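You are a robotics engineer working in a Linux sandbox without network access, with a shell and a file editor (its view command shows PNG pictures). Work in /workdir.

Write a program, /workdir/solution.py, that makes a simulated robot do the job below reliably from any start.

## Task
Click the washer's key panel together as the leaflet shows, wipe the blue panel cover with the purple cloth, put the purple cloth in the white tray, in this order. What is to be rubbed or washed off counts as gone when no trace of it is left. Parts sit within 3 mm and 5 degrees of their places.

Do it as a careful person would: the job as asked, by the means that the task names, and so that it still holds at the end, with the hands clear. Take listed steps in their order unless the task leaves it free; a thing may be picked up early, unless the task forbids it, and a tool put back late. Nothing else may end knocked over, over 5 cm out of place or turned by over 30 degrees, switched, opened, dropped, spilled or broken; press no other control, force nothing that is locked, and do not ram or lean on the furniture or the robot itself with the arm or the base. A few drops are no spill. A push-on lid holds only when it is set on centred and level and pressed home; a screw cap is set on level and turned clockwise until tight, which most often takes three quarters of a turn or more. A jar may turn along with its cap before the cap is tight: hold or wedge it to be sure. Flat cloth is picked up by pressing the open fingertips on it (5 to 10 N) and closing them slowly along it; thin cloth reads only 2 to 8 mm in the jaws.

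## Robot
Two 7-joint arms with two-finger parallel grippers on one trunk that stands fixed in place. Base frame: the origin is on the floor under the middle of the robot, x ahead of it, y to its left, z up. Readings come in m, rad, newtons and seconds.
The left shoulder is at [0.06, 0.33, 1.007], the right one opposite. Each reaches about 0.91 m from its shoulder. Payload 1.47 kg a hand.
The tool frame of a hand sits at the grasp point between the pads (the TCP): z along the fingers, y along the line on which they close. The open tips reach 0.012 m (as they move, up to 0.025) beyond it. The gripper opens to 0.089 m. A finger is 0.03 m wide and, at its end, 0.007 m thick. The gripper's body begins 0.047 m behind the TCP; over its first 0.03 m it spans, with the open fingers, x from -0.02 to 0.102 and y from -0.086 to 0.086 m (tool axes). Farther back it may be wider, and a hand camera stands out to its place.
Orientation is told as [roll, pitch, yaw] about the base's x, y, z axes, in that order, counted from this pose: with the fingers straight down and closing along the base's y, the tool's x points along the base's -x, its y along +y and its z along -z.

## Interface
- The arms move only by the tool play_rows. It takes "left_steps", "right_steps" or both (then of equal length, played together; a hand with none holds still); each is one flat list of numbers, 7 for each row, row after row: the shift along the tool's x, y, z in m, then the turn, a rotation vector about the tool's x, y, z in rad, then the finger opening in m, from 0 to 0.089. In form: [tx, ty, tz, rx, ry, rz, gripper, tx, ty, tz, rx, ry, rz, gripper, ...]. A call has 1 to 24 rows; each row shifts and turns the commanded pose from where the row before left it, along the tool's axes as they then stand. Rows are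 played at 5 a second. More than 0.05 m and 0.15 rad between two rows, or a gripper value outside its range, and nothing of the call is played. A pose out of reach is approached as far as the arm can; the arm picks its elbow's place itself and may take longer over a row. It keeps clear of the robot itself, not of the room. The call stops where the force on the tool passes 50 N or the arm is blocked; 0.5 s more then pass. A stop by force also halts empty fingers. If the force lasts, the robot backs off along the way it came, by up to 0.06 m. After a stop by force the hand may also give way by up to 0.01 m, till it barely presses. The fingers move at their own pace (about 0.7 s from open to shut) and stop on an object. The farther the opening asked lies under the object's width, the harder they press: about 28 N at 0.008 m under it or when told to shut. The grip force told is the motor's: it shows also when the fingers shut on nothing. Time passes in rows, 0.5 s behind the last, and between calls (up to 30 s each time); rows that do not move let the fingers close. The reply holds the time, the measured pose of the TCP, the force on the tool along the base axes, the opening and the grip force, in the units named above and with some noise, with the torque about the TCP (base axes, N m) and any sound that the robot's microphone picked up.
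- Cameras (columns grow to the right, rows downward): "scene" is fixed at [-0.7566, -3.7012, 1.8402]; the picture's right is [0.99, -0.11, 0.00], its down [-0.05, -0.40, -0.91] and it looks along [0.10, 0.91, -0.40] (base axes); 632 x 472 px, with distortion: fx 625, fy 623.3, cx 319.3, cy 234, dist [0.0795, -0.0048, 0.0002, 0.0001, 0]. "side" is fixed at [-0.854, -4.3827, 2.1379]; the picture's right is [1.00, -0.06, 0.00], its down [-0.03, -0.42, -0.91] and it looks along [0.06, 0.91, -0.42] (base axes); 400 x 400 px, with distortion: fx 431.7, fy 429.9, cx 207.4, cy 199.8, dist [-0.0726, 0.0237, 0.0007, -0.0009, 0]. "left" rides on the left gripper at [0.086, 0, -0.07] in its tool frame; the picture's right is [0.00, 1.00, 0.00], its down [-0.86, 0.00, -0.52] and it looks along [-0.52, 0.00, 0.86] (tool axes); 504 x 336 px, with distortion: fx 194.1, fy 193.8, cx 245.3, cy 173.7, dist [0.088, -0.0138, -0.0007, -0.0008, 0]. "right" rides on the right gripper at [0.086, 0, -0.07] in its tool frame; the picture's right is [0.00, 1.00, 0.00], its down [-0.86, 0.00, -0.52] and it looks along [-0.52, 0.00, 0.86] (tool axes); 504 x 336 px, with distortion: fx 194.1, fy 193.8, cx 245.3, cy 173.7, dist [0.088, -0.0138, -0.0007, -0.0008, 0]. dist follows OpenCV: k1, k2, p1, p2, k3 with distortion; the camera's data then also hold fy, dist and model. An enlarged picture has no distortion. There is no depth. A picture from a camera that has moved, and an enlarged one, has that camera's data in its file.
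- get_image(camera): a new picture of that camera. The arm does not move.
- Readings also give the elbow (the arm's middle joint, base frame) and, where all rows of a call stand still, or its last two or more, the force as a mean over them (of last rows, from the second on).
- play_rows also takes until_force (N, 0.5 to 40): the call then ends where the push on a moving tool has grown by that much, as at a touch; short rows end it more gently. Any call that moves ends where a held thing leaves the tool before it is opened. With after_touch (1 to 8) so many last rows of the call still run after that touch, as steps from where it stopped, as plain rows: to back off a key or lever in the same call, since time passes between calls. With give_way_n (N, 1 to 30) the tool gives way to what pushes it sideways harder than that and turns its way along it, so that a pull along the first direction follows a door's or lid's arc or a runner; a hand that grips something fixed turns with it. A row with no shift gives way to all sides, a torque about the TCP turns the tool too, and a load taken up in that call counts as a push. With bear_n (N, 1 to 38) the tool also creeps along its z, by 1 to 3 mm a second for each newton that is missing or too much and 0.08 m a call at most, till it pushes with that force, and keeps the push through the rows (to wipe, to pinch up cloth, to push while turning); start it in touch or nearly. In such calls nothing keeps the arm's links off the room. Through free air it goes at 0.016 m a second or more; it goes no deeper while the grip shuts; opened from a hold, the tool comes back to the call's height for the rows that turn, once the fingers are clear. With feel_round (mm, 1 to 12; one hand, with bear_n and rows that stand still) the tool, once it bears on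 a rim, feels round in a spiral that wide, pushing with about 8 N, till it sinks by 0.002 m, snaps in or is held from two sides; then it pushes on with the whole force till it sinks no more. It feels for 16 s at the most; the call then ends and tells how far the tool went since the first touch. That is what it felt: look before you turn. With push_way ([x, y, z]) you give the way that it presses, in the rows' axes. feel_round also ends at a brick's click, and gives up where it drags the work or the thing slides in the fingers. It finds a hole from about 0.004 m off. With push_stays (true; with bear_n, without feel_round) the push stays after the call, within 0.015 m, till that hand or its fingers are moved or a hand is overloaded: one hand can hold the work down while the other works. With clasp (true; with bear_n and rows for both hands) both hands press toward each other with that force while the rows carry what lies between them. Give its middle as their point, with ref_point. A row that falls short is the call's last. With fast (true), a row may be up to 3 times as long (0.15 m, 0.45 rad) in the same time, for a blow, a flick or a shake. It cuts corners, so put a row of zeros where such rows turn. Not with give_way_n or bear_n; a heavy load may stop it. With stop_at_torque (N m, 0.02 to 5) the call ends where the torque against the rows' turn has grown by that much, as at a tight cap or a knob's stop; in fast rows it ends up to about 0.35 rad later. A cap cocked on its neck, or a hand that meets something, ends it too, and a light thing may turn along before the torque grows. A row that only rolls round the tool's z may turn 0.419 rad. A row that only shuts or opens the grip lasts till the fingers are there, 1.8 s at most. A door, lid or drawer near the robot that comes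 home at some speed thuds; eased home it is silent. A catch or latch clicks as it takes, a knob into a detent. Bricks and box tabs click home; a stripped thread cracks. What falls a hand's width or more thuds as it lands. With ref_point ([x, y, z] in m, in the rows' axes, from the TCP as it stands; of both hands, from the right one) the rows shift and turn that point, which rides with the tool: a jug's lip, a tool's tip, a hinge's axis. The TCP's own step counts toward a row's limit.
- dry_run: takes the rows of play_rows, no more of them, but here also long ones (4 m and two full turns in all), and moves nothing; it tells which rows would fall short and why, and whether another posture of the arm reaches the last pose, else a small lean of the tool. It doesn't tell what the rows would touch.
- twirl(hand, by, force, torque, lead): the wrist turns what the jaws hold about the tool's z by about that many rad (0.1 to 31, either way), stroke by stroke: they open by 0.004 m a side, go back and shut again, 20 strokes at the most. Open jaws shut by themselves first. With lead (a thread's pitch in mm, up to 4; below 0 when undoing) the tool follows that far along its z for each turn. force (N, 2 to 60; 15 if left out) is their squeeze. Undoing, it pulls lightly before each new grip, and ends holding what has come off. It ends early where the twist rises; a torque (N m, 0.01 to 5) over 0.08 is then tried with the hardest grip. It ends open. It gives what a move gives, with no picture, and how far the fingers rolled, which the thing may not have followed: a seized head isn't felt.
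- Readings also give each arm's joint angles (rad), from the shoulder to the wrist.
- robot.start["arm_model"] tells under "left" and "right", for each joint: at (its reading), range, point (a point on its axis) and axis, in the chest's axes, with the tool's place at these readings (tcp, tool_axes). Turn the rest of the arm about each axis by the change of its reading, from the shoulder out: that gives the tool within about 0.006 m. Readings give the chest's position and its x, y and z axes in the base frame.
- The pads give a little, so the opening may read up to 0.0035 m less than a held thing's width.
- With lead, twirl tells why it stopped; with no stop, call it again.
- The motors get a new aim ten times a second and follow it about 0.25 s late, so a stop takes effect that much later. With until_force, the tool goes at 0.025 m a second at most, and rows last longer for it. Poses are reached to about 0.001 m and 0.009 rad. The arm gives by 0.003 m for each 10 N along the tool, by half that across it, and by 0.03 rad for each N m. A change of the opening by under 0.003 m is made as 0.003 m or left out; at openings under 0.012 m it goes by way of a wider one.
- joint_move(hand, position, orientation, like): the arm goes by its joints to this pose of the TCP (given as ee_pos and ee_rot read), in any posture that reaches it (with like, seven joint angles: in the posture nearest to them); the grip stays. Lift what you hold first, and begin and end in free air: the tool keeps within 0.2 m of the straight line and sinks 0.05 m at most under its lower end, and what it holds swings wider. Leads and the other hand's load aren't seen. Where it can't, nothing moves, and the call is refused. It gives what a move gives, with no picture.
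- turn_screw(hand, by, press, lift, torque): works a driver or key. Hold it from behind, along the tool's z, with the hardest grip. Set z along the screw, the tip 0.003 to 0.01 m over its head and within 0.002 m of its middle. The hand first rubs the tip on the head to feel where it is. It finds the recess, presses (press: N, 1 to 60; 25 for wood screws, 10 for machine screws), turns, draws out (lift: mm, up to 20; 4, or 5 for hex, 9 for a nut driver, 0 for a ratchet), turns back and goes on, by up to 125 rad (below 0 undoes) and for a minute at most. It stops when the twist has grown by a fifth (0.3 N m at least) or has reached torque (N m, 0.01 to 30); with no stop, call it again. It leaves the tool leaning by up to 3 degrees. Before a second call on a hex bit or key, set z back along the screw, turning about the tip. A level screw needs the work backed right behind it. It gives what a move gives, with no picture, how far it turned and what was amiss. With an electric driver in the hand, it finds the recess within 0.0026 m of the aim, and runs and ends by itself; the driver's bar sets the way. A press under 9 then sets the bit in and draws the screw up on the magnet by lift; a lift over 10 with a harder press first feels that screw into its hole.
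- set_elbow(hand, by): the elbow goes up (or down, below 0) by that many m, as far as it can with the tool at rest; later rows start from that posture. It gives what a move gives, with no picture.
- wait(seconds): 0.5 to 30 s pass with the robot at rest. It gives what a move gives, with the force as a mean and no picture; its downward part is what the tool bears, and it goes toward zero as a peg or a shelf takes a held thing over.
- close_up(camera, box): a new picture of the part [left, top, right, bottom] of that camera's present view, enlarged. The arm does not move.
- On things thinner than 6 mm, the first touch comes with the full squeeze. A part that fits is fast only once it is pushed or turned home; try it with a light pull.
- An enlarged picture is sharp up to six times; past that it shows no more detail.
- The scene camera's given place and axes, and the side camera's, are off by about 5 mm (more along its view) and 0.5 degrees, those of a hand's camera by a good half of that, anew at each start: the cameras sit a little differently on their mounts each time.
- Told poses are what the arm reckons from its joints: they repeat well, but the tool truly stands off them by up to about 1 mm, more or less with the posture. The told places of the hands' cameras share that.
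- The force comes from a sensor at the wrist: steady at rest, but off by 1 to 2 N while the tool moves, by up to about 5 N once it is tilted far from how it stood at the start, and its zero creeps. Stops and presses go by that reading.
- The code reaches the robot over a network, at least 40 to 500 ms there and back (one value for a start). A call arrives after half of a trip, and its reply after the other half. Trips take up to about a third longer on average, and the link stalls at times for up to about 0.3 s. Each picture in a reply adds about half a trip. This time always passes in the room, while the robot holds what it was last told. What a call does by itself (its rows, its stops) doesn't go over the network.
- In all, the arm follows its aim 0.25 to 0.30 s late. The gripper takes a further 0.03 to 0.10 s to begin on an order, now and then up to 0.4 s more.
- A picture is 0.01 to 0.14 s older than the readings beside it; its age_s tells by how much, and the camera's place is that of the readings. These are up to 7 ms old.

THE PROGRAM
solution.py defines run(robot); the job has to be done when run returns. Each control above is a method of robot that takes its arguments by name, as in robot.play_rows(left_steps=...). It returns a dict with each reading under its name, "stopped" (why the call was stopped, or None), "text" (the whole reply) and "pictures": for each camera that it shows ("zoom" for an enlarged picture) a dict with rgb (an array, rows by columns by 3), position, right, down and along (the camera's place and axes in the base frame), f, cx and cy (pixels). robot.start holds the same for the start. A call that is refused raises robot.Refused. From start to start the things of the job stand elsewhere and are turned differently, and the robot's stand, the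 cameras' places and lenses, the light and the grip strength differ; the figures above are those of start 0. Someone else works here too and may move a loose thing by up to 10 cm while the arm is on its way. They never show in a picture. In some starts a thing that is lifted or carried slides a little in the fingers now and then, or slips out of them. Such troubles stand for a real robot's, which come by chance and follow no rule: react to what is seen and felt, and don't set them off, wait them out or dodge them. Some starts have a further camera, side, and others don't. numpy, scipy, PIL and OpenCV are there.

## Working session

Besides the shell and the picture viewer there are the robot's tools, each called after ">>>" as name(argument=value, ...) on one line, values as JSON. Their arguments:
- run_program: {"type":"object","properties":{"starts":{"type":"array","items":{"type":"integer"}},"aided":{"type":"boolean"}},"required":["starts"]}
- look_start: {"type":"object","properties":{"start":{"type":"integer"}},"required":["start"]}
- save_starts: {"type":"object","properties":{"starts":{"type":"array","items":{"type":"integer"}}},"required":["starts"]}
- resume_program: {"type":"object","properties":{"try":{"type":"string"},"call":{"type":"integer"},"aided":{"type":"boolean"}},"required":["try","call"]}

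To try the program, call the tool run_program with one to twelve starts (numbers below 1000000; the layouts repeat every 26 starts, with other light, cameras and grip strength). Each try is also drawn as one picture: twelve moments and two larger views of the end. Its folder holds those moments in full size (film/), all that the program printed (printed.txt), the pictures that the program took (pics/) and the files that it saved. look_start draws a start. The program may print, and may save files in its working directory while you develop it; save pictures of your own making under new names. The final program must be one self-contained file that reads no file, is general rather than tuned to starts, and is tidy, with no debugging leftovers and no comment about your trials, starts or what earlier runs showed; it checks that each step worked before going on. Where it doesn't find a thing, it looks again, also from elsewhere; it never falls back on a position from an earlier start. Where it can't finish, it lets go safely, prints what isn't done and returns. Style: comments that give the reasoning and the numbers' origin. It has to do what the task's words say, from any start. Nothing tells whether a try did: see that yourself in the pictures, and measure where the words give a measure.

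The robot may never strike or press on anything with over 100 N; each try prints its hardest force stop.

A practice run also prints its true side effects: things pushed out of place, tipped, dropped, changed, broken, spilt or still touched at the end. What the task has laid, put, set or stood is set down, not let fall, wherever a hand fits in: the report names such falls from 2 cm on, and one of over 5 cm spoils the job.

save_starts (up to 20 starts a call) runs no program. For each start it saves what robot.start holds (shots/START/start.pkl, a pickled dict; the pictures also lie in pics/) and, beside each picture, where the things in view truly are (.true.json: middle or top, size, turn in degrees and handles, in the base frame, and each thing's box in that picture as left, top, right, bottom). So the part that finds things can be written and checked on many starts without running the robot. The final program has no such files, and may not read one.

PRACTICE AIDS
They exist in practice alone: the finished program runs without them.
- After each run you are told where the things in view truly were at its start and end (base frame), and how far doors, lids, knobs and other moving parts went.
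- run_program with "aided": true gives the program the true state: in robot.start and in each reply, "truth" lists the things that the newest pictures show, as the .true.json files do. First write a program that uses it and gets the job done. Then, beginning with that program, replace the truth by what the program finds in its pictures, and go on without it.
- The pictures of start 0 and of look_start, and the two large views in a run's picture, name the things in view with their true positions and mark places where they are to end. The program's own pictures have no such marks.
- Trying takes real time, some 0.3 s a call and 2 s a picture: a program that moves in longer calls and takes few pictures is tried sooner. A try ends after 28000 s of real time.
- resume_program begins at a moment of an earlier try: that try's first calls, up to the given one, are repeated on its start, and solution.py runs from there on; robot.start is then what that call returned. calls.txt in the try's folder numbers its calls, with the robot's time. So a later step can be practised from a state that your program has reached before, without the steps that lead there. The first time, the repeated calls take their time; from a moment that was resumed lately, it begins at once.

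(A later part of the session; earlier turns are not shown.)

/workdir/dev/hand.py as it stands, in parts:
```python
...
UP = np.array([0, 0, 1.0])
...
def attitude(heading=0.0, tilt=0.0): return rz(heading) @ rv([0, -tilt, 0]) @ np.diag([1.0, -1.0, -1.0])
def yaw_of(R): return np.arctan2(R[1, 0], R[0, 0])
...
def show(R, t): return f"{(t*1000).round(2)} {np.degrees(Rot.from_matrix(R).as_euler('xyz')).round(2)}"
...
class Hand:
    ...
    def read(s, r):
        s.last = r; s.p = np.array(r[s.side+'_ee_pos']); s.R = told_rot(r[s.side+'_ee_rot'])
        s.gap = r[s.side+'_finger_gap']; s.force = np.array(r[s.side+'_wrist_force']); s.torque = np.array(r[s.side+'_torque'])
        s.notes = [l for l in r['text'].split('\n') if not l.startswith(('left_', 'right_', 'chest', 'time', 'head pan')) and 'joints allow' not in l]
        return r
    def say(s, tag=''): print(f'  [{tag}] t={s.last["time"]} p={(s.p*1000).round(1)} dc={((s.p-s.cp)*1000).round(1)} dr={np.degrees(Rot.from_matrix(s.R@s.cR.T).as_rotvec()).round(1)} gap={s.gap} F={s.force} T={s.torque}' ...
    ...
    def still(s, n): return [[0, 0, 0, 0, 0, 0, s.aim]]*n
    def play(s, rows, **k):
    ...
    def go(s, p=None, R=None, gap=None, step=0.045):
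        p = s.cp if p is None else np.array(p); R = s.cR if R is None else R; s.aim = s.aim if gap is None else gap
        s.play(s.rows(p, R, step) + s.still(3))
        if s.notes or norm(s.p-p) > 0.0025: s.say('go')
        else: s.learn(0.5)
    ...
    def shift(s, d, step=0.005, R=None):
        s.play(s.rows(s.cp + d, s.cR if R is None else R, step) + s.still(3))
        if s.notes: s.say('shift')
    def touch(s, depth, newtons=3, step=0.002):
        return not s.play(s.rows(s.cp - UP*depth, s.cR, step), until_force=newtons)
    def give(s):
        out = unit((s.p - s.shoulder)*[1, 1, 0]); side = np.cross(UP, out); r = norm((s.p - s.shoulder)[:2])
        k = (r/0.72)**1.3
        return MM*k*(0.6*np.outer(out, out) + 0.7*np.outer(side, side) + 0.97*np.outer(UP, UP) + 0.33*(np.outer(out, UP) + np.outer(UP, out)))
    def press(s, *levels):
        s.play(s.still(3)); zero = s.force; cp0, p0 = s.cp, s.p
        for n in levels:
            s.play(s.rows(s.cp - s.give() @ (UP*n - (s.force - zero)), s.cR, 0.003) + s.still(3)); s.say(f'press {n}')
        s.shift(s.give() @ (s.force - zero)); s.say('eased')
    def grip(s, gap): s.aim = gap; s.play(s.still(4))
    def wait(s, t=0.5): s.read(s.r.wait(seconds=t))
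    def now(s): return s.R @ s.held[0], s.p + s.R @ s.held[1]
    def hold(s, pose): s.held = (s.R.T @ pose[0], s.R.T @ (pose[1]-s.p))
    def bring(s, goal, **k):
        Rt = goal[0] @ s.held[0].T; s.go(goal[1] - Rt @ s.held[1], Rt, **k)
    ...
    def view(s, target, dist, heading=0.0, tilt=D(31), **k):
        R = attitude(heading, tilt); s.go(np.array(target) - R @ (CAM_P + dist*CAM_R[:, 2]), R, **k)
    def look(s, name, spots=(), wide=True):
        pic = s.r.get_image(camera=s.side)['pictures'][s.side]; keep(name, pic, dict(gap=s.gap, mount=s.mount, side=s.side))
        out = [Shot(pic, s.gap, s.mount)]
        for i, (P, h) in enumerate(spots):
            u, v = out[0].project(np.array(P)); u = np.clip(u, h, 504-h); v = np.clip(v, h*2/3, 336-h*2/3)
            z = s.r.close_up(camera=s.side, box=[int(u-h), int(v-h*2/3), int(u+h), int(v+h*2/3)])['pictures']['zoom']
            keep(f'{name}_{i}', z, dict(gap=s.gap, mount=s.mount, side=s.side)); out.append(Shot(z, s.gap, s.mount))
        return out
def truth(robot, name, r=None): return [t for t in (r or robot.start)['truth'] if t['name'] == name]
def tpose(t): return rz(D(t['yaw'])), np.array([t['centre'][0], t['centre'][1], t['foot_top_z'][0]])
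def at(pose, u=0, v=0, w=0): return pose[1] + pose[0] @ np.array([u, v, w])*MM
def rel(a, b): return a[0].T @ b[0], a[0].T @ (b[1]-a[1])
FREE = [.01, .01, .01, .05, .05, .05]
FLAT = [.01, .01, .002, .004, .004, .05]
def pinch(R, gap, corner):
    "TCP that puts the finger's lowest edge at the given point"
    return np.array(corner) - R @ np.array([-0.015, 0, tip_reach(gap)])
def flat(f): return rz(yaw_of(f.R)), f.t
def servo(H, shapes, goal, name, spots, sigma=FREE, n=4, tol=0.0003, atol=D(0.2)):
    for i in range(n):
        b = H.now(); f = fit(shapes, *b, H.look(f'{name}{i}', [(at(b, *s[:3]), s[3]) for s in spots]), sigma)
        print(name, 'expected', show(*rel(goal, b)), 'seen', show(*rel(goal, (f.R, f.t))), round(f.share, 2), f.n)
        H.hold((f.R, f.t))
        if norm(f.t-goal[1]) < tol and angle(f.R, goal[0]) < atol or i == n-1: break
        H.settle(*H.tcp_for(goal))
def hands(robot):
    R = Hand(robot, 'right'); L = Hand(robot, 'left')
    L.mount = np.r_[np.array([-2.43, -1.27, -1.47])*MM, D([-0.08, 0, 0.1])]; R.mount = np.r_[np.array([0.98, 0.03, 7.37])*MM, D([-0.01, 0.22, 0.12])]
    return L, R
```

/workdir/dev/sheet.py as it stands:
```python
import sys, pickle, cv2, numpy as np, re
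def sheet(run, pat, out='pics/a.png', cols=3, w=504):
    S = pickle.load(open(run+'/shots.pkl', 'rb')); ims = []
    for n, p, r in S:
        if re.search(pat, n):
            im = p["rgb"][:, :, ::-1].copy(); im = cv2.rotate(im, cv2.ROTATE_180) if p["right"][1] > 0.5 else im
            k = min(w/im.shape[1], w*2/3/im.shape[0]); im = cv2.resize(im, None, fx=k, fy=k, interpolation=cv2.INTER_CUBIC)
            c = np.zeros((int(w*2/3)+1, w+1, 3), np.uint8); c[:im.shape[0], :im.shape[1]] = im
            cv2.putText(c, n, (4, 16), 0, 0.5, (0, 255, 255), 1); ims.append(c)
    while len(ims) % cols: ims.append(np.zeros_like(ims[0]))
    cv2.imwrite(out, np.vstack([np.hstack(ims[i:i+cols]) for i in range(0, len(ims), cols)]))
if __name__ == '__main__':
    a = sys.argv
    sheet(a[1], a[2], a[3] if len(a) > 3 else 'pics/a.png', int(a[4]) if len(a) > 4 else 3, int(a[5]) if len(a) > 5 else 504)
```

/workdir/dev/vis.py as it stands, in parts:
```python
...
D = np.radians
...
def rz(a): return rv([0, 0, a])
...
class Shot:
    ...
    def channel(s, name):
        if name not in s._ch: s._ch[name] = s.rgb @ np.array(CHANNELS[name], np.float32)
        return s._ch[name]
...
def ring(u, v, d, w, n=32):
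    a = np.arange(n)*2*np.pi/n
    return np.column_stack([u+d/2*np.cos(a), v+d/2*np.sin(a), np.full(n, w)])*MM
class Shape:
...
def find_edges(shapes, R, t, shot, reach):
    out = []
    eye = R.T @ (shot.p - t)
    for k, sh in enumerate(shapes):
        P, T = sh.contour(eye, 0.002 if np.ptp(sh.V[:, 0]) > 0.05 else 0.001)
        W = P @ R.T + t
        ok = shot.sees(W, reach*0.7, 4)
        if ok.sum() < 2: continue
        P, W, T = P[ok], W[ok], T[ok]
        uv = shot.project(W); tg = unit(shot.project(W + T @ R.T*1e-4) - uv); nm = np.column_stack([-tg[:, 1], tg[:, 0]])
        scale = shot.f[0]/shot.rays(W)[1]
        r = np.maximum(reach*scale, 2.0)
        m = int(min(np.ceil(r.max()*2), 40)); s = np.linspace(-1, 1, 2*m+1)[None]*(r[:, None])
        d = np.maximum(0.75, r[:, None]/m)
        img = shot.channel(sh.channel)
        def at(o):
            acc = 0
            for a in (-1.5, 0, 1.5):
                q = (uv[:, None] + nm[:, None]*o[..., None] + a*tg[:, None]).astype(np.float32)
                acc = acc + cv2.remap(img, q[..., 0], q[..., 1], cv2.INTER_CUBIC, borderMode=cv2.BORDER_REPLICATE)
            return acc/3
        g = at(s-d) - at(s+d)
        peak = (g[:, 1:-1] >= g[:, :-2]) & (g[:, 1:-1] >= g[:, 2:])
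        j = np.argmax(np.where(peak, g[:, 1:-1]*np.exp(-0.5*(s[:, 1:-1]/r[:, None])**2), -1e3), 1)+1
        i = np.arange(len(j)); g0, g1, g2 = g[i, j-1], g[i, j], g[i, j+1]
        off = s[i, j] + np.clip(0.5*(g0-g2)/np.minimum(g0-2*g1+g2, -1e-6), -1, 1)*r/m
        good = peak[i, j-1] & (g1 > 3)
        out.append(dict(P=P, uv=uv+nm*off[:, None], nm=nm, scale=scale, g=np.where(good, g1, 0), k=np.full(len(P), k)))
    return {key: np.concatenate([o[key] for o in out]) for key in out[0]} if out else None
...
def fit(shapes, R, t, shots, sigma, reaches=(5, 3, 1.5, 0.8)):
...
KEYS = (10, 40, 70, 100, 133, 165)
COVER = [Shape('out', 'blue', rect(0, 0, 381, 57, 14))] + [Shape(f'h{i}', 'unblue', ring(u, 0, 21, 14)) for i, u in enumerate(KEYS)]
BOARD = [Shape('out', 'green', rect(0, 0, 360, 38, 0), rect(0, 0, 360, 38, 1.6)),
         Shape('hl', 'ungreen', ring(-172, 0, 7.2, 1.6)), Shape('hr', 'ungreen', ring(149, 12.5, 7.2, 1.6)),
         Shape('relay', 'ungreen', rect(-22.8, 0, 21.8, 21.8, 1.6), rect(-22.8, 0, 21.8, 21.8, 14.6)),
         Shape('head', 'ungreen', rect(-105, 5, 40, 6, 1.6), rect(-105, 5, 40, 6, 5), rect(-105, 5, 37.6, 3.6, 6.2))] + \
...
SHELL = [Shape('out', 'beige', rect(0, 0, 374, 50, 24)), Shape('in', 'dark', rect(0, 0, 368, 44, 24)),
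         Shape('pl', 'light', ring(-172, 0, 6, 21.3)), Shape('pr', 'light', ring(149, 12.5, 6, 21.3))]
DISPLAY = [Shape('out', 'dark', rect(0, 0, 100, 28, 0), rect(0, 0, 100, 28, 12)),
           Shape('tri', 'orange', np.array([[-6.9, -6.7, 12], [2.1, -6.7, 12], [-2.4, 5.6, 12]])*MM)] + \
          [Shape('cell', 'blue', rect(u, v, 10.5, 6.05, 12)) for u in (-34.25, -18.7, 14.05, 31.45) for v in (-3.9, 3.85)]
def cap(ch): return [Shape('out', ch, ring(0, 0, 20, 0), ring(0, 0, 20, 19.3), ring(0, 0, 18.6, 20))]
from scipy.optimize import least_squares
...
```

```bash
cd /workdir; r=$(ls -d runs/* | tail -1); cut -c1-260 $r/printed.txt | head -48; python3 dev/sheet.py $r '^(hd0|dtouch|dset_|dhome_|hc0|ctouch|cpress|cend)' pics/a.png 4 450
```

```text
disp [663.11  -1.43 740.37] [  0.09  -0.07 -90.07] 0.698780487804878
shell [757.77  47.15 752.19] [ -0.    -0.09 -90.08] 0.9563025210084034
board [757.24  48.27 760.88] [  0.04  -0.16 -90.03] 0.6824877250409165
  [down] t=143.2 p=[663.4  -2.3 774.9] dc=[0.1 0.1 0.3] dr=[-0.1  0.  -0. ] gap=0.0451 F=[-0.1 -0.3 -0.4] T=[ 0.02 -0.03  0.01] 
  [grip] t=145.0 p=[663.4  -2.3 775.1] dc=[0.1 0.1 0.5] dr=[-0.1  0.  -0. ] gap=0.028 F=[-0.1 -0.5  0. ] T=[ 0.05 -0.04  0.01] 
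  [go] t=148.5 p=[699.1  55.4 822.3] dc=[0. 0. 0.] dr=[0. 0. 0.] gap=0.0 F=[-0.3 -0.3  0.1] T=[ 0.03 -0.06  0.01] ['stopped in row 4 (left hand): the held thing left the tool; the commanded pose is now the measured one']
hd expected [ 97.15 -58.34   6.69] [-0.   -0.11 -0.1 ] seen [ 97.22 -58.98 -10.76] [3.23 3.18 0.2 ] 0.21 48
hd expected [-0.09  0.14 -0.09] [ 0.11 -0.1  -0.11] seen [ 0.71 -3.68  3.93] [2.26 0.44 1.6 ] 0.23 52
hd expected [-0.15 -2.38  5.1 ] [ 1.94 -0.07  0.95] seen [ 0.62 -2.48  8.18] [ 0.43 -0.6   0.08] 0.19 46
hd expected [ 0.23 -1.24  1.45] [ 1.11 -0.08  0.21] seen [ 0.89 -2.68  1.88] [ 1.57 -0.36  0.11] 0.27 68
  [touch] t=157.9 p=[763.1 157.  798.1] dc=[-1.5  0.1  1.6] dr=[-0.  -0.6  0.1] gap=0.0 F=[-0.1 -0.1 -0.3] T=[ 0.01 -0.02  0.02] 
    disp [-104.31   -3.08   -7.32] [ 1.57 -0.36  0.06]
   TRUE [('green circui', [0.759, 0.05, 0.767], -90.0, 0, [0.76, 0.775]), ('black displa', [0.681, 0.028, 0.746], -90.0, 0, [0.74, 0.752])]
  [open] t=159.9 p=[762.7 156.5 798.2] dc=[-1.9 -0.4  1.7] dr=[-0.  -0.6  0.1] gap=0.0275 F=[-1.8 -0.4 -0.1] T=[0.03 0.02 0.  ] 
  [up] t=162.3 p=[763.3 156.9 809.6] dc=[-1.3  0.   1.1] dr=[-0.  -0.6  0.1] gap=0.028 F=[ 0.1 -0.2 -0.3] T=[0.02 0.   0.  ] 
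   TRUE [('green circui', [0.76, 0.05, 0.767], -90.0, 0, [0.76, 0.775]), ('black displa', [0.681, 0.028, 0.746], -90.0, 0, [0.74, 0.752])]
disp [-107.12   -5.27   25.01] [-6.7   1.44  0.54] 0.12755102040816327
  [touch] t=169.0 p=[757.2 147.2 793.5] dc=[0. 0. 0.] dr=[0. 0. 0.] gap=0.0 F=[ 0.  -0.4 -0.3] T=[ 0.05 -0.02  0.  ] ['stopped in row 13']
  [press 5] t=171.8 p=[755.6 147.5 789.7] dc=[-0.  -0.1  1.1] dr=[0. 0. 0.] gap=0.0 F=[-0.5  0.   2.2] T=[ 0.06 -0.01  0.01] 
  [press 10] t=173.6 p=[755.1 147.6 789.4] dc=[ 2.2 -0.9  8.3] dr=[-0.1 -0.5 -0.1] gap=0.0 F=[-0.2 -0.4  9.5] T=[ 0.09 -0.01  0.01] 
  [press 15] t=175.2 p=[754.9 147.7 789.3] dc=[ 3.8 -1.3 13.4] dr=[-0.1 -1.1 -0.1] gap=0.0 F=[ 0.6 -0.9 13.7] T=[ 0.11 -0.03  0.02] 
  [press 20] t=176.9 p=[754.8 147.7 789.1] dc=[ 5.3 -1.4 18.9] dr=[-0.1 -1.2 -0.1] gap=0.0 F=[-1.5 -0.1 20.9] T=[0.18 0.02 0.01] 
  [press 25] t=178.5 p=[754.6 147.7 789.1] dc=[ 7.3 -1.9 23.1] dr=[-0.1 -1.7 -0.1] gap=0.0 F=[ 0.  -0.5 24.5] T=[ 0.16 -0.02  0.01] 
  [eased] t=180.9 p=[754.7 147.6 789.7] dc=[-0.5  0.1 -0.1] dr=[0. 0. 0.] gap=0.0 F=[-0.6 -0.3  0.9] T=[ 0.05 -0.01  0.01] 
   TRUE [('green circui', [0.761, 0.05, 0.767], -90.0, 0, [0.76, 0.775]), ('black displa', [0.681, 0.028, 0.746], -90.0, 0, [0.74, 0.752])]
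disp [-108.01   -2.66   14.62] [-0.11 -0.33 -0.04] 0.1641025641025641
shell [758.77  47.63 750.73] [ -0.09  -0.13 -90.04] 0.9670588235294117
cover [570.35  48.67 739.61] [ -0.07  -0.06 -86.17] 0.8502673796791443
cover [570.58  48.51 740.49] [  0.08  -0.1  -86.23] 0.8964757709251101
  [down] t=197.3 p=[568.2  78.4 764.8] dc=[-0.2 -0.3  0.1] dr=[-0. -0.  0.] gap=0.0752 F=[ 0.1 -0.6 -0.2] T=[ 0.06 -0.01  0.  ] 
  [grip] t=198.9 p=[568.5  78.6 766.6] dc=[ 0.1 -0.1  1.9] dr=[-0.2 -0.  -0.1] gap=0.0573 F=[ 0.4 -0.3  3. ] T=[-0.3  -0.03 -0.13] 
  [lift] t=201.3 p=[568.4  78.4 825.3] dc=[ 0.  -0.3  0.6] dr=[0.1 0.  0. ] gap=0.0573 F=[-0.2 -0.5 -1.2] T=[ 0.07 -0.05  0.02] 
hc expected [ 0.74 -0.2  15.52] [ 0.25 -0.11 -0.23] seen [ 1.15 -0.35 15.3 ] [ 0.93 -0.55 -0.26] 0.87 534
hc expected [ 0.93  0.14 -0.26] [ 0.18  0.14 -0.  ] seen [ 0.83 -0.05  0.46] [-0.31  0.41 -0.01] 0.84 513
hc expected [ 0.21 -0.72 -0.23] [-0.41  0.01 -0.07] seen [ 0.05 -0.79 -0.17] [-0.32 -0.   -0.01] 0.84 513
hc expected [ 0.05 -0.2   0.03] [ 0.28 -0.    0.05] seen [ 0.15  0.01 -0.2 ] [0.17 0.06 0.05] 0.83 506
   TRUE [('blue panel c', [0.76, 0.049, 0.787], -90.0, 0, [0.78, 0.795]), ('beige panel ', [0.761, 0.049, 0.764], -90.0, 0, [0.752, 0.776])]
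  [touch] t=213.6 p=[759.7  77.9 792.7] dc=[0. 0. 0.] dr=[0. 0. 0.] gap=0.0573 F=[ 0.  -0.4  0.1] T=[ 0.03 -0.02  0.01] ['stopped in row 10']
    cover [ 0.1   0.81 16.17] [ 0.17 -0.05  0.05]
   TRUE [('blue panel c', [0.76, 0.049, 0.773], -90.0, 0, [0.766, 0.78]), ('beige panel ', [0.76, 0.049, 0.764], -90.0, 0, [0.752, 0.776])]
  [press 5] t=216.6 p=[758.7  78.2 792.4] dc=[ 0.6 -0.3  4.8] dr=[-0.1 -0.1 -0.1] gap=0.0573 F=[ 1.2 -1.3  4.6] T=[0.05 0.12 0.01] 
  [press 10] t=218.2 p=[758.4  78.3 792.4] dc=[ 1.3 -0.3  9.7] dr=[-0.1 -0.1 -0. ] gap=0.0573 F=[ 1.1 -1.   9.9] T=[0.12 0.26 0.  ] 
  [press 15] t=219.8 p=[758.3  78.4 792.3] dc=[ 2.1 -0.5 14.3] dr=[-0.1 -0.2  0. ] gap=0.0573 F=[ 0.9 -0.5 14.2] T=[ 0.12  0.37 -0.02] 
  [press 20] t=221.4 p=[758.7  78.5 791. ] dc=[ 3.7 -1.1 18.5] dr=[-0.3 -0.5  0.1] gap=0.0573 F=[ 1.4 -0.9 17.7] T=[ 0.    0.39 -0.01] ['heard: snap']
  [press 25] t=223.2 p=[758.6  78.6 790.6] dc=[ 5.  -1.6 25. ] dr=[-0.6 -1.   0.1] gap=0.0573 F=[-0.5 -0.4 24.7] T=[-0.05  0.34  0.  ] 
  [eased] t=225.6 p=[760.3  78.  791.4] dc=[-1.   0.6  1. ] dr=[-0.5 -0.1 -0.1] gap=0.0573 F=[-3.   2.   2.2] T=[-0.27 -0.11  0.  ] 
    cover [ 0.2   1.43 15.11] [ 0.27 -0.51 -0.01]
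   TRUE [('blue panel c', [0.761, 0.049, 0.773], -90.0, 1, [0.765, 0.78]), ('beige panel ', [0.761, 0.049, 0.764], -90.0, 1, [0.752, 0.777])]
```

View /workdir/pics/a.png

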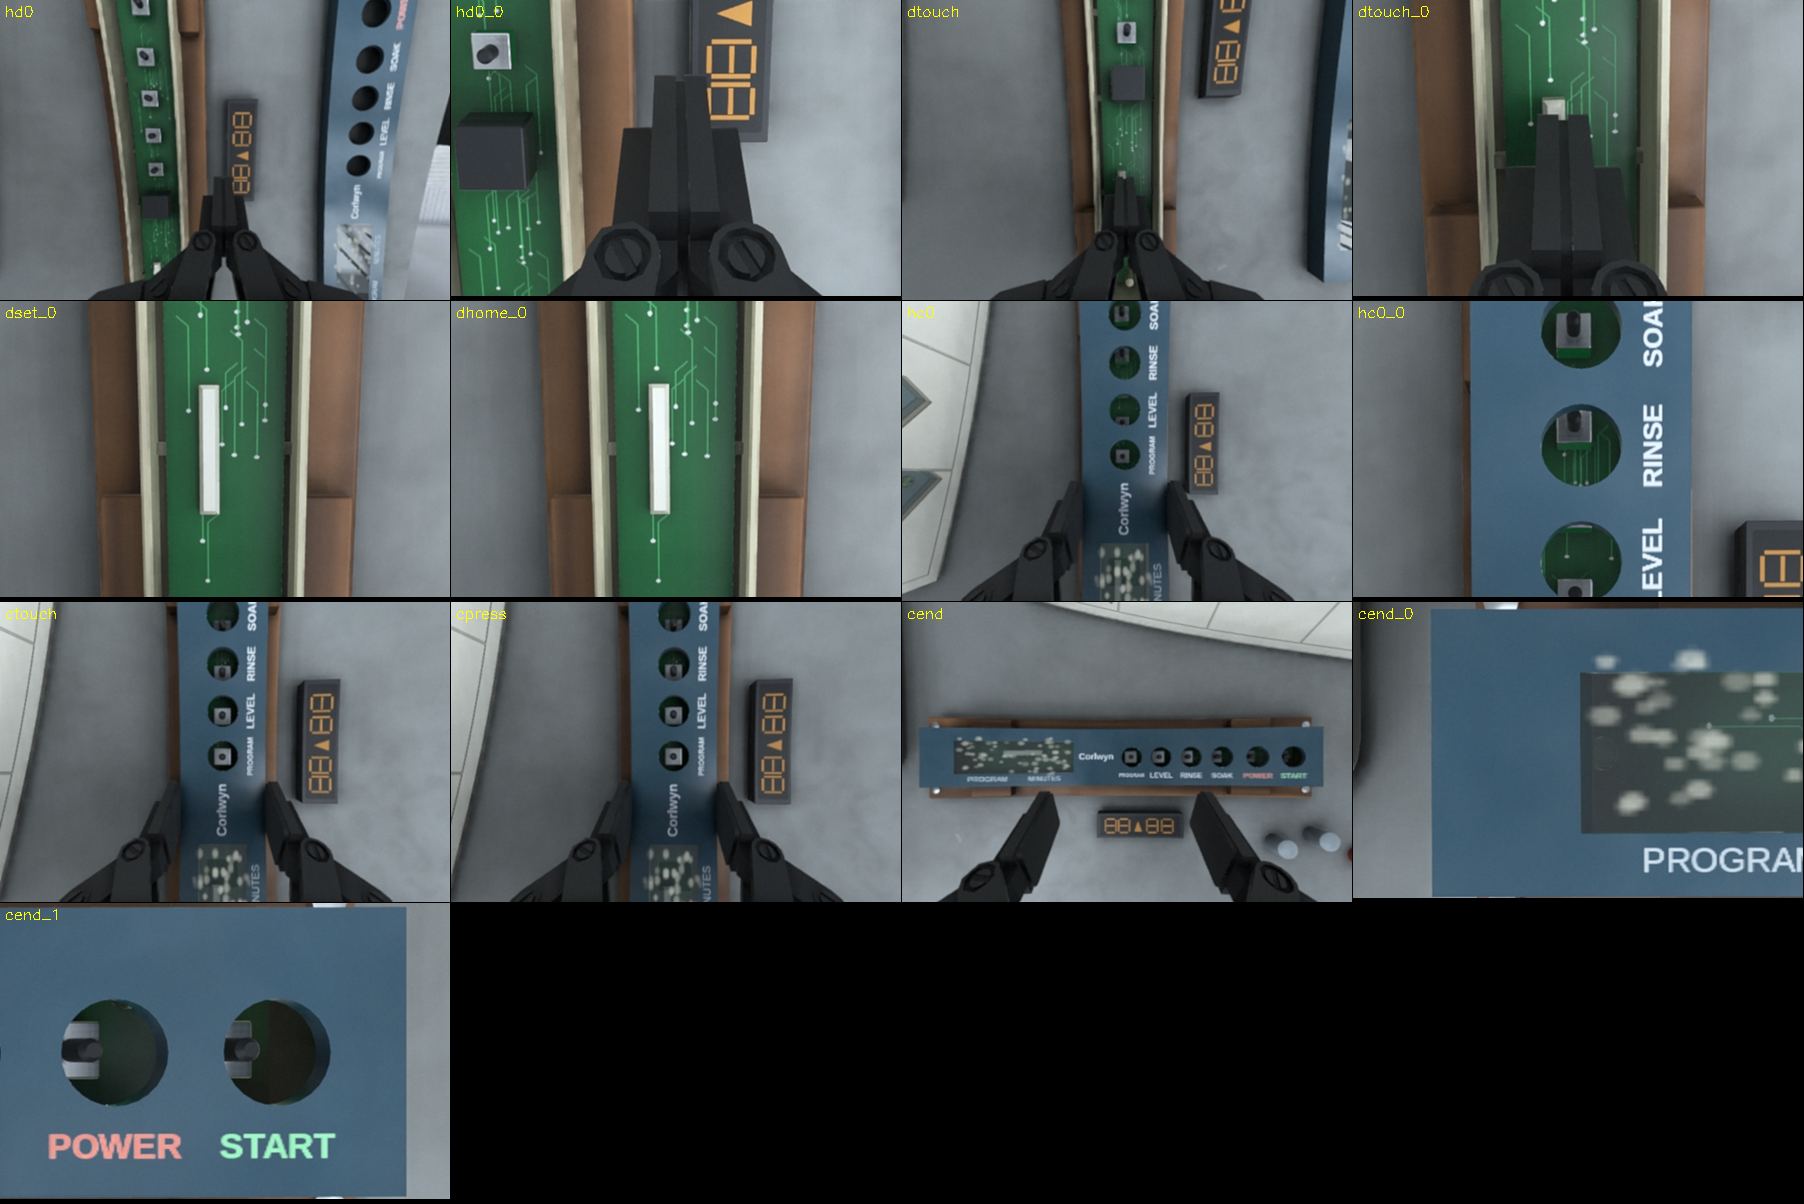

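```bash
cd /workdir; cat > dev/ex10.py <<'EOF'
def tell(H, *names): print('   TRUE', [(t['name'][:12], t['centre'], t['yaw'], t['tilt'], t['foot_top_z']) for t in H.last.get('truth', []) if any(n in t['name'] for n in names)])
def run(robot):
    L, R = hands(robot)
    sh = (rz(D(-90)), np.array([.7585, .048, .752])); dp = (rz(D(-90)), np.array([.665, 0, .74])); cv = (rz(D(-86)), np.array([.572, 0.05, .74]))
    A = attitude(D(-90), D(20))
    L.go(pinch(A, 0.045, at(sh, -165, 0, 75)), A, 0.045)
    ss = L.look('hdr', [(at(sh, -105, 0, 12), 75)])
    f = fit(SHELL, *sh, ss, FLAT); sh = flat(f); print('shell', show(f.R, f.t), f.share)
    f = fit(BOARD, sh[0], at(sh, 0, 0, 8), ss, FLAT); bd = flat(f); print('board', show(f.R, f.t), f.share)
    for attempt in range(3):
        L.go(pinch(A, 0.045, at(dp, -35, 0, 70)), A, 0.045)
        f = fit(DISPLAY, *dp, L.look('dpl', [(at(dp, 0, 0, 12), 75)]), FLAT); dp = flat(f); print('disp', show(f.R, f.t), f.share)
        A = attitude(yaw_of(dp[0]), D(20))
        L.go(pinch(A, 0.045, at(dp, -5, 0, 50)), A)
        L.go(pinch(A, 0.045, at(dp, -5, 0, 7)), A, step=0.01); L.say('down')
        L.grip(0); L.say('grip'); L.hold(dp); L.shift(UP*0.045, 0.01)
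        for i in range(3):
            b = L.now(); f = fit(DISPLAY, *b, L.look(f'creep{i}', [(at(b, 0, 0, 12), 90)]), [.005, .005, .003, .03, .05, .03]); print('   in hand', show(*rel(b, (f.R, f.t))), round(f.share, 2)); L.wait(3)
        goal = (sh[0], at(bd, -105, 0, 20))
        L.bring((goal[0], goal[1]+UP*0.008), step=0.02)
        if L.gap > 0.02: break
        L.go(gap=0.089); L.view([0.68, 0.05, 0.74], 0.2); L.look('lost'); L.wait(); dp = tpose(truth(robot, 'black display block', L.last)[0])
    servo(L, DISPLAY, goal, 'hd', [(0, 0, 12, 90)], [.005, .005, .003, .03, .05, .03], tol=0.0005, atol=D(0.5))
    L.touch(0.03); L.say('touch'); print('    disp', show(*rel(bd, L.now())))
    L.look('dtouch', [(L.now()[1], 90)]); tell(L, 'display', 'board')
    L.grip(0.0285); L.say('open'); L.shift(UP*0.012, 0.002); L.say('up')
    L.go(pinch(A, 0.045, at(sh, -165, 0, 75)), A, 0.045)
    ss = L.look('dset', [(at(sh, -105, 0, 12), 75)]); tell(L, 'display', 'board')
    f = fit(DISPLAY, sh[0], at(bd, -105, 0, 4), ss, FREE); print('disp', show(*rel(bd, (f.R, f.t))), f.share)
    L.go(pinch(A, 0, at(bd, -105, 0, 25)), A, 0)
    L.touch(0.03); L.say('touch'); L.press(5, 10, 15, 20, 25); L.shift(UP*0.02)
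    L.go(pinch(A, 0.045, at(sh, -165, 0, 75)), A, 0.045)
    ss = L.look('dhome', [(at(sh, -105, 0, 12), 75)]); tell(L, 'display', 'board')
    f = fit(DISPLAY, sh[0], at(bd, -105, 0, 3), ss, FREE); print('disp', show(*rel(bd, (f.R, f.t))), f.share)
    L.wait()
EOF
cat dev/vis.py dev/hand.py dev/ex10.py > solution.py
```

```text
(no output)
```

>>> resume_program(try="runs/010_start1", call=86, aided=true)

```text
start 1: the program ran to its end; ended at 192 s after 47 calls; force stops 0; side effects: none; picture: runs/013_start1/film.png
truly, at the start (base frame, m): green circuit board middle [0.668, 0.113, 0.747], turned -87.0 degrees; black display block middle [0.76, -0.252, 0.746], turned -126.0 degrees; blue panel cover middle [0.572, 0.05, 0.747], turned -86.0 degrees; silver key cap middle [0.624, -0.27, 0.75], turned 175.0 degrees; silver key cap middle [0.661, -0.128, 0.75], turned 178.0 degrees; silver key cap middle [0.546, -0.228, 0.75], turned -179.0 degrees; silver key cap middle [0.671, -0.169, 0.75], turned -159.0 degrees; red key cap middle [0.649, -0.215, 0.75], turned 168.0 degrees; green key cap middle [0.558, -0.283, 0.75], turned 152.0 degrees; purple cloth middle [0.62, 0.382, 0.743], its own corners [[0.53, 0.426, 0.742], [0.531, 0.425, 0.745], [0.71, 0.421, 0.745], [0.709, 0.424, 0.742]], 56% lying open; panel tray top [0.86, 0.385, 0.744], turned -90.0 degrees; teal t-shirt middle [0.771, -0.689, 0.742], its own corners (two of the hem, then the upper outer ends) [[0.565, -0.887, 0.742], [0.518, -0.557, 0.742], [0.85, -0.424, 0.743], [0.92, -0.923, 0.743]], the middle of its top edge [0.972, -0.661, 0.742], 100% lying open
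truly, at the end (base frame, m): green circuit board middle [0.759, 0.05, 0.767], turned -90.0 degrees; black display block middle [0.759, 0.155, 0.769], turned -90.0 degrees; blue panel cover middle [0.572, 0.05, 0.747], turned -86.0 degrees; silver key cap middle [0.624, -0.27, 0.75], turned 175.0 degrees; silver key cap middle [0.661, -0.128, 0.75], turned 178.0 degrees; silver key cap middle [0.546, -0.228, 0.75], turned -179.0 degrees; silver key cap middle [0.671, -0.169, 0.75], turned -159.0 degrees; red key cap middle [0.649, -0.215, 0.75], turned 168.0 degrees; green key cap middle [0.558, -0.283, 0.75], turned 152.0 degrees; purple cloth middle [0.62, 0.382, 0.743], its own corners [[0.53, 0.426, 0.742], [0.531, 0.425, 0.745], [0.71, 0.421, 0.745], [0.709, 0.424, 0.742]], 56% lying open; panel tray top [0.86, 0.385, 0.744], turned -90.0 degrees; beige panel shell middle [0.759, 0.049, 0.764], turned -90.0 degrees; white tray middle [0.86, 0.385, 0.755], turned -90.0 degrees; leaflet middle [0.995, -0.064, 0.873], turned -101.0 degrees
.0451 F=[-0.1 -0.3 -0.3] T=[ 0.03 -0.02  0.01] 
  [grip] t=144.0 p=[663.1  -2.9 774.4] dc=[ 0.1 -0.3  0.3] dr=[-0.1 -0.1  0.1] gap=0.028 F=[ 0.  -0.3  0. ] T=[ 0.   -0.02  0.  ] 
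   in hand [-0.15 -0.38  0.43] [ 0.94  0.03 -0.43] 0.81
   in hand [-0.17 -0.29  0.51] [ 0.9   0.02 -0.41] 0.81
   in hand [-0.19 -0.32  0.43] [ 0.81  0.04 -0.41] 0.81
hd expected [0.46 0.45 8.33] [0.   0.   0.01] seen [ 0.63 -0.2   8.79] [-0.68 -0.15 -0.35] 0.71 514
hd expected [-0.07 -0.22 -0.21] [ 0.13  0.2  -0.17] seen [-0.15 -0.22 -0.01] [ 0.28  0.33 -0.2 ] 0.71 514
  [touch] t=165.8 p=[758.  151.3 798.4] dc=[0. 0. 0.] dr=[0. 0. 0.] gap=0.028 F=[-0.1  0.1  0. ] T=[ 0.01 -0.01  0.02] ['stopped in row 10']
    disp [-105.25    0.15    4.09] [ 0.22  0.33 -0.31]
   TRUE [('green circui', [0.759, 0.05, 0.768], -90.0, 0, [0.76, 0.775]), ('black displa', [0.759, 0.154, 0.77], -90.0, 1, [0.763, 0.777])]
  [open] t=167.4 p=[758.3 151.2 798.8] dc=[ 0.3 -0.1  0.4] dr=[-0.  -0.   0.1] gap=0.028 F=[ 0.  -0.2  1.5] T=[0.02 0.03 0.01] 
  [up] t=169.8 p=[758.1 151.1 810.4] dc=[ 0.1 -0.2  0. ] dr=[-0.  -0.   0.1] gap=0.028 F=[-0.2 -0.5 -0.4] T=[ 0.05 -0.04  0.01] 
   TRUE [('green circui', [0.759, 0.05, 0.767], -90.0, 0, [0.76, 0.775]), ('black displa', [0.759, 0.155, 0.77], -90.0, 0, [0.764, 0.776])]
disp [-105.12    1.16    3.45] [ 3.95 -0.68 -0.23] 0.5544794188861986
  [touch] t=175.4 p=[757.5 147.  803.9] dc=[0. 0. 0.] dr=[0. 0. 0.] gap=0.0 F=[-0.2 -0.5  0.6] T=[0.07 0.   0.01] ['stopped in row 8 ']
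  [press 5] t=178.2 p=[757.5 147.3 803.8] dc=[ 1.6 -0.1  4.8] dr=[-0.1 -0.5  0.1] gap=0.0 F=[ 0.5 -1.   5. ] T=[ 0.08 -0.04  0.01] 
  [press 10] t=179.8 p=[757.3 147.3 803.6] dc=[ 2.7 -0.3  9.5] dr=[-0.1 -0.8  0.1] gap=0.0 F=[ 0.2 -0.6 10.2] T=[ 0.09 -0.02  0.01] 
  [press 15] t=181.4 p=[757.2 147.3 803.5] dc=[ 4.1 -0.7 14.2] dr=[-0.1 -1.   0.1] gap=0.0 F=[-0.3 -0.4 14.1] T=[0.13 0.   0.02] 
  [press 20] t=183.2 p=[757.2 147.2 802.4] dc=[ 6.2 -1.5 19.2] dr=[-0.  -1.2  0.1] gap=0.0 F=[ 0.7 -1.1 18.8] T=[ 0.15 -0.02  0.02] ['heard: snap']
  [press 25] t=185.0 p=[757.2 147.1 802.3] dc=[ 7.8 -1.8 25.2] dr=[-0.1 -1.4  0. ] gap=0.0 F=[-1.5 -0.2 25.9] T=[0.2  0.06 0.02] 
  [eased] t=187.4 p=[757.1 147.2 802.7] dc=[0.3 0.2 1.2] dr=[0.2 0.2 0.1] gap=0.0 F=[ 0.8 -0.3  2.1] T=[ 0.08 -0.04  0.01] 
   TRUE [('green circui', [0.759, 0.05, 0.767], -90.0, 0, [0.76, 0.775]), ('black displa', [0.759, 0.155, 0.769], -90.0, 0, [0.762, 0.775])]
disp [-105.14    0.72    2.29] [ 4.55 -0.48 -0.07] 0.5460048426150121
```

```bash
cd /workdir; r=$(ls -d runs/* | tail -1); cut -c1-260 $r/printed.txt | head -22; python3 dev/sheet.py $r '^(creep._|hd0_|dtouch_|dset_|dhome_)' pics/a.png 4 450
```

```text
shell [757.97  46.9  752.36] [  0.02  -0.08 -90.09] 0.9780405405405406
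board [757.49  47.88 760.65] [  0.03   0.01 -90.01] 0.723404255319149
disp [662.96  -1.18 740.08] [  0.11  -0.01 -90.09] 0.7012195121951219
  [down] t=142.2 p=[663.   -2.9 774.2] dc=[ 0.  -0.3  0.1] dr=[-0.1 -0.1  0.1] gap=0.0451 F=[-0.1 -0.3 -0.3] T=[ 0.03 -0.02  0.01] 
  [grip] t=144.0 p=[663.1  -2.9 774.4] dc=[ 0.1 -0.3  0.3] dr=[-0.1 -0.1  0.1] gap=0.028 F=[ 0.  -0.3  0. ] T=[ 0.   -0.02  0.  ] 
   in hand [-0.15 -0.38  0.43] [ 0.94  0.03 -0.43] 0.81
   in hand [-0.17 -0.29  0.51] [ 0.9   0.02 -0.41] 0.81
   in hand [-0.19 -0.32  0.43] [ 0.81  0.04 -0.41] 0.81
hd expected [0.46 0.45 8.33] [0.   0.   0.01] seen [ 0.63 -0.2   8.79] [-0.68 -0.15 -0.35] 0.71 514
hd expected [-0.07 -0.22 -0.21] [ 0.13  0.2  -0.17] seen [-0.15 -0.22 -0.01] [ 0.28  0.33 -0.2 ] 0.71 514
  [touch] t=165.8 p=[758.  151.3 798.4] dc=[0. 0. 0.] dr=[0. 0. 0.] gap=0.028 F=[-0.1  0.1  0. ] T=[ 0.01 -0.01  0.02] ['stopped in row 10']
    disp [-105.25    0.15    4.09] [ 0.22  0.33 -0.31]
   TRUE [('green circui', [0.759, 0.05, 0.768], -90.0, 0, [0.76, 0.775]), ('black displa', [0.759, 0.154, 0.77], -90.0, 1, [0.763, 0.777])]
  [open] t=167.4 p=[758.3 151.2 798.8] dc=[ 0.3 -0.1  0.4] dr=[-0.  -0.   0.1] gap=0.028 F=[ 0.  -0.2  1.5] T=[0.02 0.03 0.01] 
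  [up] t=169.8 p=[758.1 151.1 810.4] dc=[ 0.1 -0.2  0. ] dr=[-0.  -0.   0.1] gap=0.028 F=[-0.2 -0.5 -0.4] T=[ 0.05 -0.04  0.01] 
   TRUE [('green circui', [0.759, 0.05, 0.767], -90.0, 0, [0.76, 0.775]), ('black displa', [0.759, 0.155, 0.77], -90.0, 0, [0.764, 0.776])]
disp [-105.12    1.16    3.45] [ 3.95 -0.68 -0.23] 0.5544794188861986
  [touch] t=175.4 p=[757.5 147.  803.9] dc=[0. 0. 0.] dr=[0. 0. 0.] gap=0.0 F=[-0.2 -0.5  0.6] T=[0.07 0.   0.01] ['stopped in row 8 ']
  [press 5] t=178.2 p=[757.5 147.3 803.8] dc=[ 1.6 -0.1  4.8] dr=[-0.1 -0.5  0.1] gap=0.0 F=[ 0.5 -1.   5. ] T=[ 0.08 -0.04  0.01] 
  [press 10] t=179.8 p=[757.3 147.3 803.6] dc=[ 2.7 -0.3  9.5] dr=[-0.1 -0.8  0.1] gap=0.0 F=[ 0.2 -0.6 10.2] T=[ 0.09 -0.02  0.01] 
  [press 15] t=181.4 p=[757.2 147.3 803.5] dc=[ 4.1 -0.7 14.2] dr=[-0.1 -1.   0.1] gap=0.0 F=[-0.3 -0.4 14.1] T=[0.13 0.   0.02] 
  [press 20] t=183.2 p=[757.2 147.2 802.4] dc=[ 6.2 -1.5 19.2] dr=[-0.  -1.2  0.1] gap=0.0 F=[ 0.7 -1.1 18.8] T=[ 0.15 -0.02  0.02] ['heard: snap']
```

View /workdir/pics/a.png

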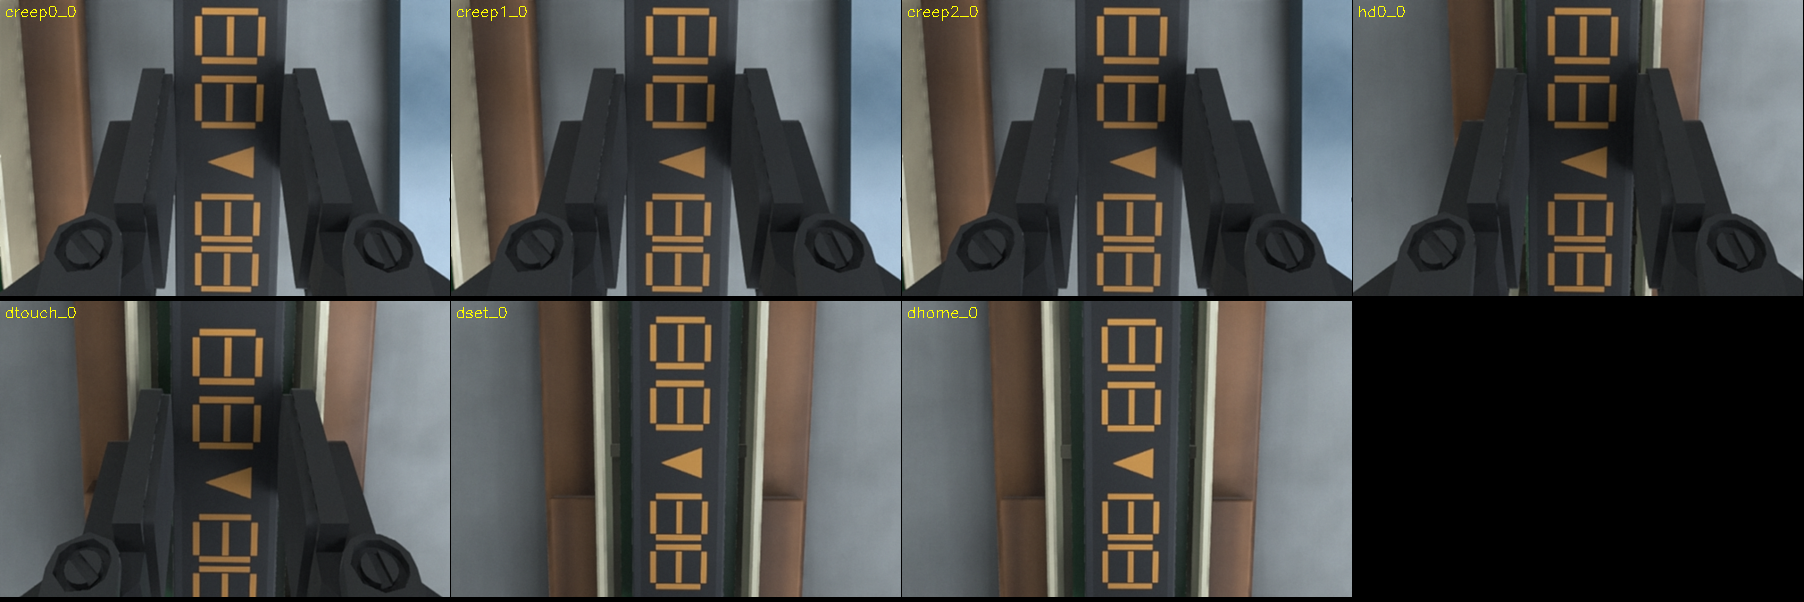

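```bash
cd /workdir; python3 - <<'EOF'
s = open('dev/vis.py').read()
s = s.replace("        img = shot.channel(sh.channel)\n", "        img = shot.rgb if sh.channel == 'any' else shot.channel(sh.channel)\n")
s = s.replace("        g = at(s-d) - at(s+d)\n", "        g = at(s-d) - at(s+d)\n        if g.ndim == 3: g = np.sqrt((g**2).mean(-1))\n")
s = s.replace("def cap(ch): return [Shape('out', ch, ring(0, 0, 20, 0), ring(0, 0, 20, 19.3), ring(0, 0, 18.6, 20))]",
 "CAP = [Shape('out', 'any', ring(0, 0, 20, 0), ring(0, 0, 20, 19.6), ring(0, 0, 19.2, 20)), Shape('top', 'any', ring(0, 0, 19.6, 19.85))]\nDIGITS = DISPLAY[1:]")
open('dev/vis.py', 'w').write(s)
EOF
tail -1 runs/013_start1/calls.txt
cat > dev/ex11.py <<'EOF'
def tell(H, *names): print('   TRUE', [(t['name'][:12], t['centre'], t['yaw'], t['tilt'], t['foot_top_z']) for t in H.last.get('truth', []) if any(n in t['name'] for n in names) and t['centre'][0] > 0.74])
def run(robot):
    L, R = hands(robot)
    sh = (rz(D(-90)), np.array([.7585, .048, .752])); cv = (rz(D(-86)), np.array([.572, 0.05, .74]))
    L.view(at(sh, 0, 0, 24), 0.18, gap=0.089)
    f = fit(SHELL, *sh, L.look('sh', [(at(sh, -165, 0, 24), 50), (at(sh, 160, 0, 24), 50)]), FLAT); print('shell', show(f.R, f.t), f.share); sh = flat(f)
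    A = attitude(yaw_of(cv[0]), D(30))
    L.go(pinch(A, 0.075, at(cv, -35, 0, 60)), A, 0.075)
    f = fit(COVER, *cv, L.look('cv2', [(at(cv, 100, 0, 14), 90)]), FLAT); print('cover', show(f.R, f.t), f.share); cv = flat(f)
    L.go(pinch(A, 0.057, at(cv, -35, 0, 2)), A, step=0.01)
    L.grip(0); L.say('grip'); L.hold(cv); L.shift(UP*0.06, 0.01)
    goal = (sh[0], at(sh, 0, 0, 29))
    L.bring((goal[0], goal[1]+UP*0.015), step=0.02); servo(L, COVER, goal, 'hc', [(100, 0, 14, 100)], FREE, tol=0.0006, atol=D(0.3))
    L.touch(0.03); L.say('touch'); print('    cover', show(*rel(sh, L.now())))
    L.press(8, 16, 24); print('    cover', show(*rel(sh, L.now())))
    L.grip(0.075); L.shift(UP*0.06, 0.01); L.go([0.5, 0.3, 0.95], attitude(0, D(15)), 0.089)
    cv = (sh[0], at(sh, 0, 0, 13))
    caps = [(0.661, -0.128), (0.671, -0.169), (0.624, -0.27), (0.546, -0.228), (0.649, -0.215), (0.558, -0.283)]
    A = attitude(0, D(27))
    R.go(pinch(A, 0.089, at(cv, 90, 0, 70)), A, 0.089)
    f = fit(COVER, *cv, R.look('cvr', [(at(cv, 90, 0, 14), 130)]), FLAT); print('cover', show(f.R, f.t), f.share); cv = flat(f)
    for k, xy in enumerate(caps):
        c = (np.eye(3), np.array([*xy, 0.74]))
        R.go(pinch(A, 0.02, at(c, -25, 0, 60)), A, 0.05)
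        f = fit(CAP, *c, R.look(f'cap{k}', [(at(c, 0, 0, 10), 45)])[1:], [.005, .005, .001, .001, .001, .001]); print('cap', show(f.R, f.t), round(f.share, 2)); c = (np.eye(3), f.t)
        R.go(pinch(A, 0.02, at(c, -4, 0, 32)), A, 0.032)
        R.go(pinch(A, 0.02, at(c, -4, 0, 10)), A, step=0.008); R.grip(0); R.say('grip'); R.hold(c); R.shift(UP*0.055, 0.015)
        goal = (np.eye(3), at(cv, KEYS[k], 0, 17))
        R.bring((goal[0], goal[1] + UP*0.012), step=0.02)
        if R.gap < 0.015: continue
        b = R.now(); ss = R.look(f'hcap{k}', [(at(b, 0, 0, 10), 45), (at(b, 0, 0, -10), 120)])
        f = fit(CAP, *b, ss[1:2], [.003, .001, .002, .01, .05, .001]); print('   in hand', show(*rel(b, (f.R, f.t))), round(f.share, 2)); R.hold((f.R, f.t))
        f = fit(COVER, *cv, [ss[0], ss[2]], [.002, .002, .001, .004, .004, .005], (2, 1.2, .8)); print('   cover', show(*rel(cv, (f.R, f.t))), round(f.share, 2)); cv = flat(f)
        goal = (np.eye(3), at(cv, KEYS[k], 0, 17))
        R.bring(goal, step=0.006); print('   hover', show(*rel(goal, R.now())))
        R.touch(0.0115, step=0.0015); R.say('touch'); print('   cap', show(*rel(goal, R.now())))
        if R.now()[1][2] > goal[1][2] - 0.005:
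            p0 = R.cp; R.shift(-R.give() @ UP*3); p1 = R.cp; rows = []
            for a in np.arange(1, 21)*np.pi/4:
                rows += [[*(R.cR.T @ (d := p1 + a/(5*np.pi)*0.0025*np.array([np.cos(a), np.sin(a), 0]) - (q if rows else p1))), 0, 0, 0, R.aim]]; q = p1 + a/(5*np.pi)*0.0025*np.array([np.cos(a), np.sin(a), 0])
            R.play(rows + R.still(2)); R.say('spiral'); print('   cap', show(*rel(goal, R.now())))
            R.go(R.p, R.R)
            R.touch(R.now()[1][2] - goal[1][2] + 0.0115, step=0.0015); R.say('touch'); print('   cap', show(*rel(goal, R.now())))
        R.grip(0.0225); R.shift(UP*0.016); R.look(f'set{k}', [(at(goal), 60)]); tell(R, 'cap')
        R.go(pinch(A, 0, at(cv, KEYS[k], 0, 30)), A); R.grip(0)
        R.touch(0.012); R.say('touch'); R.press(4, 8, 12, 16); R.shift(UP*0.03, 0.01)
    R.view(at(cv, 90, 0, 14), 0.18, gap=0.089); R.look('end', [(at(cv, 90, 0, 14), 130)]); tell(R, 'cap', 'cover')
    R.go([0.5, -0.3, 0.95], attitude(0, D(15)))
    R.wait()
EOF
cat dev/vis.py dev/hand.py dev/ex11.py > solution.py
```

```text
133 192.4 s wait
```

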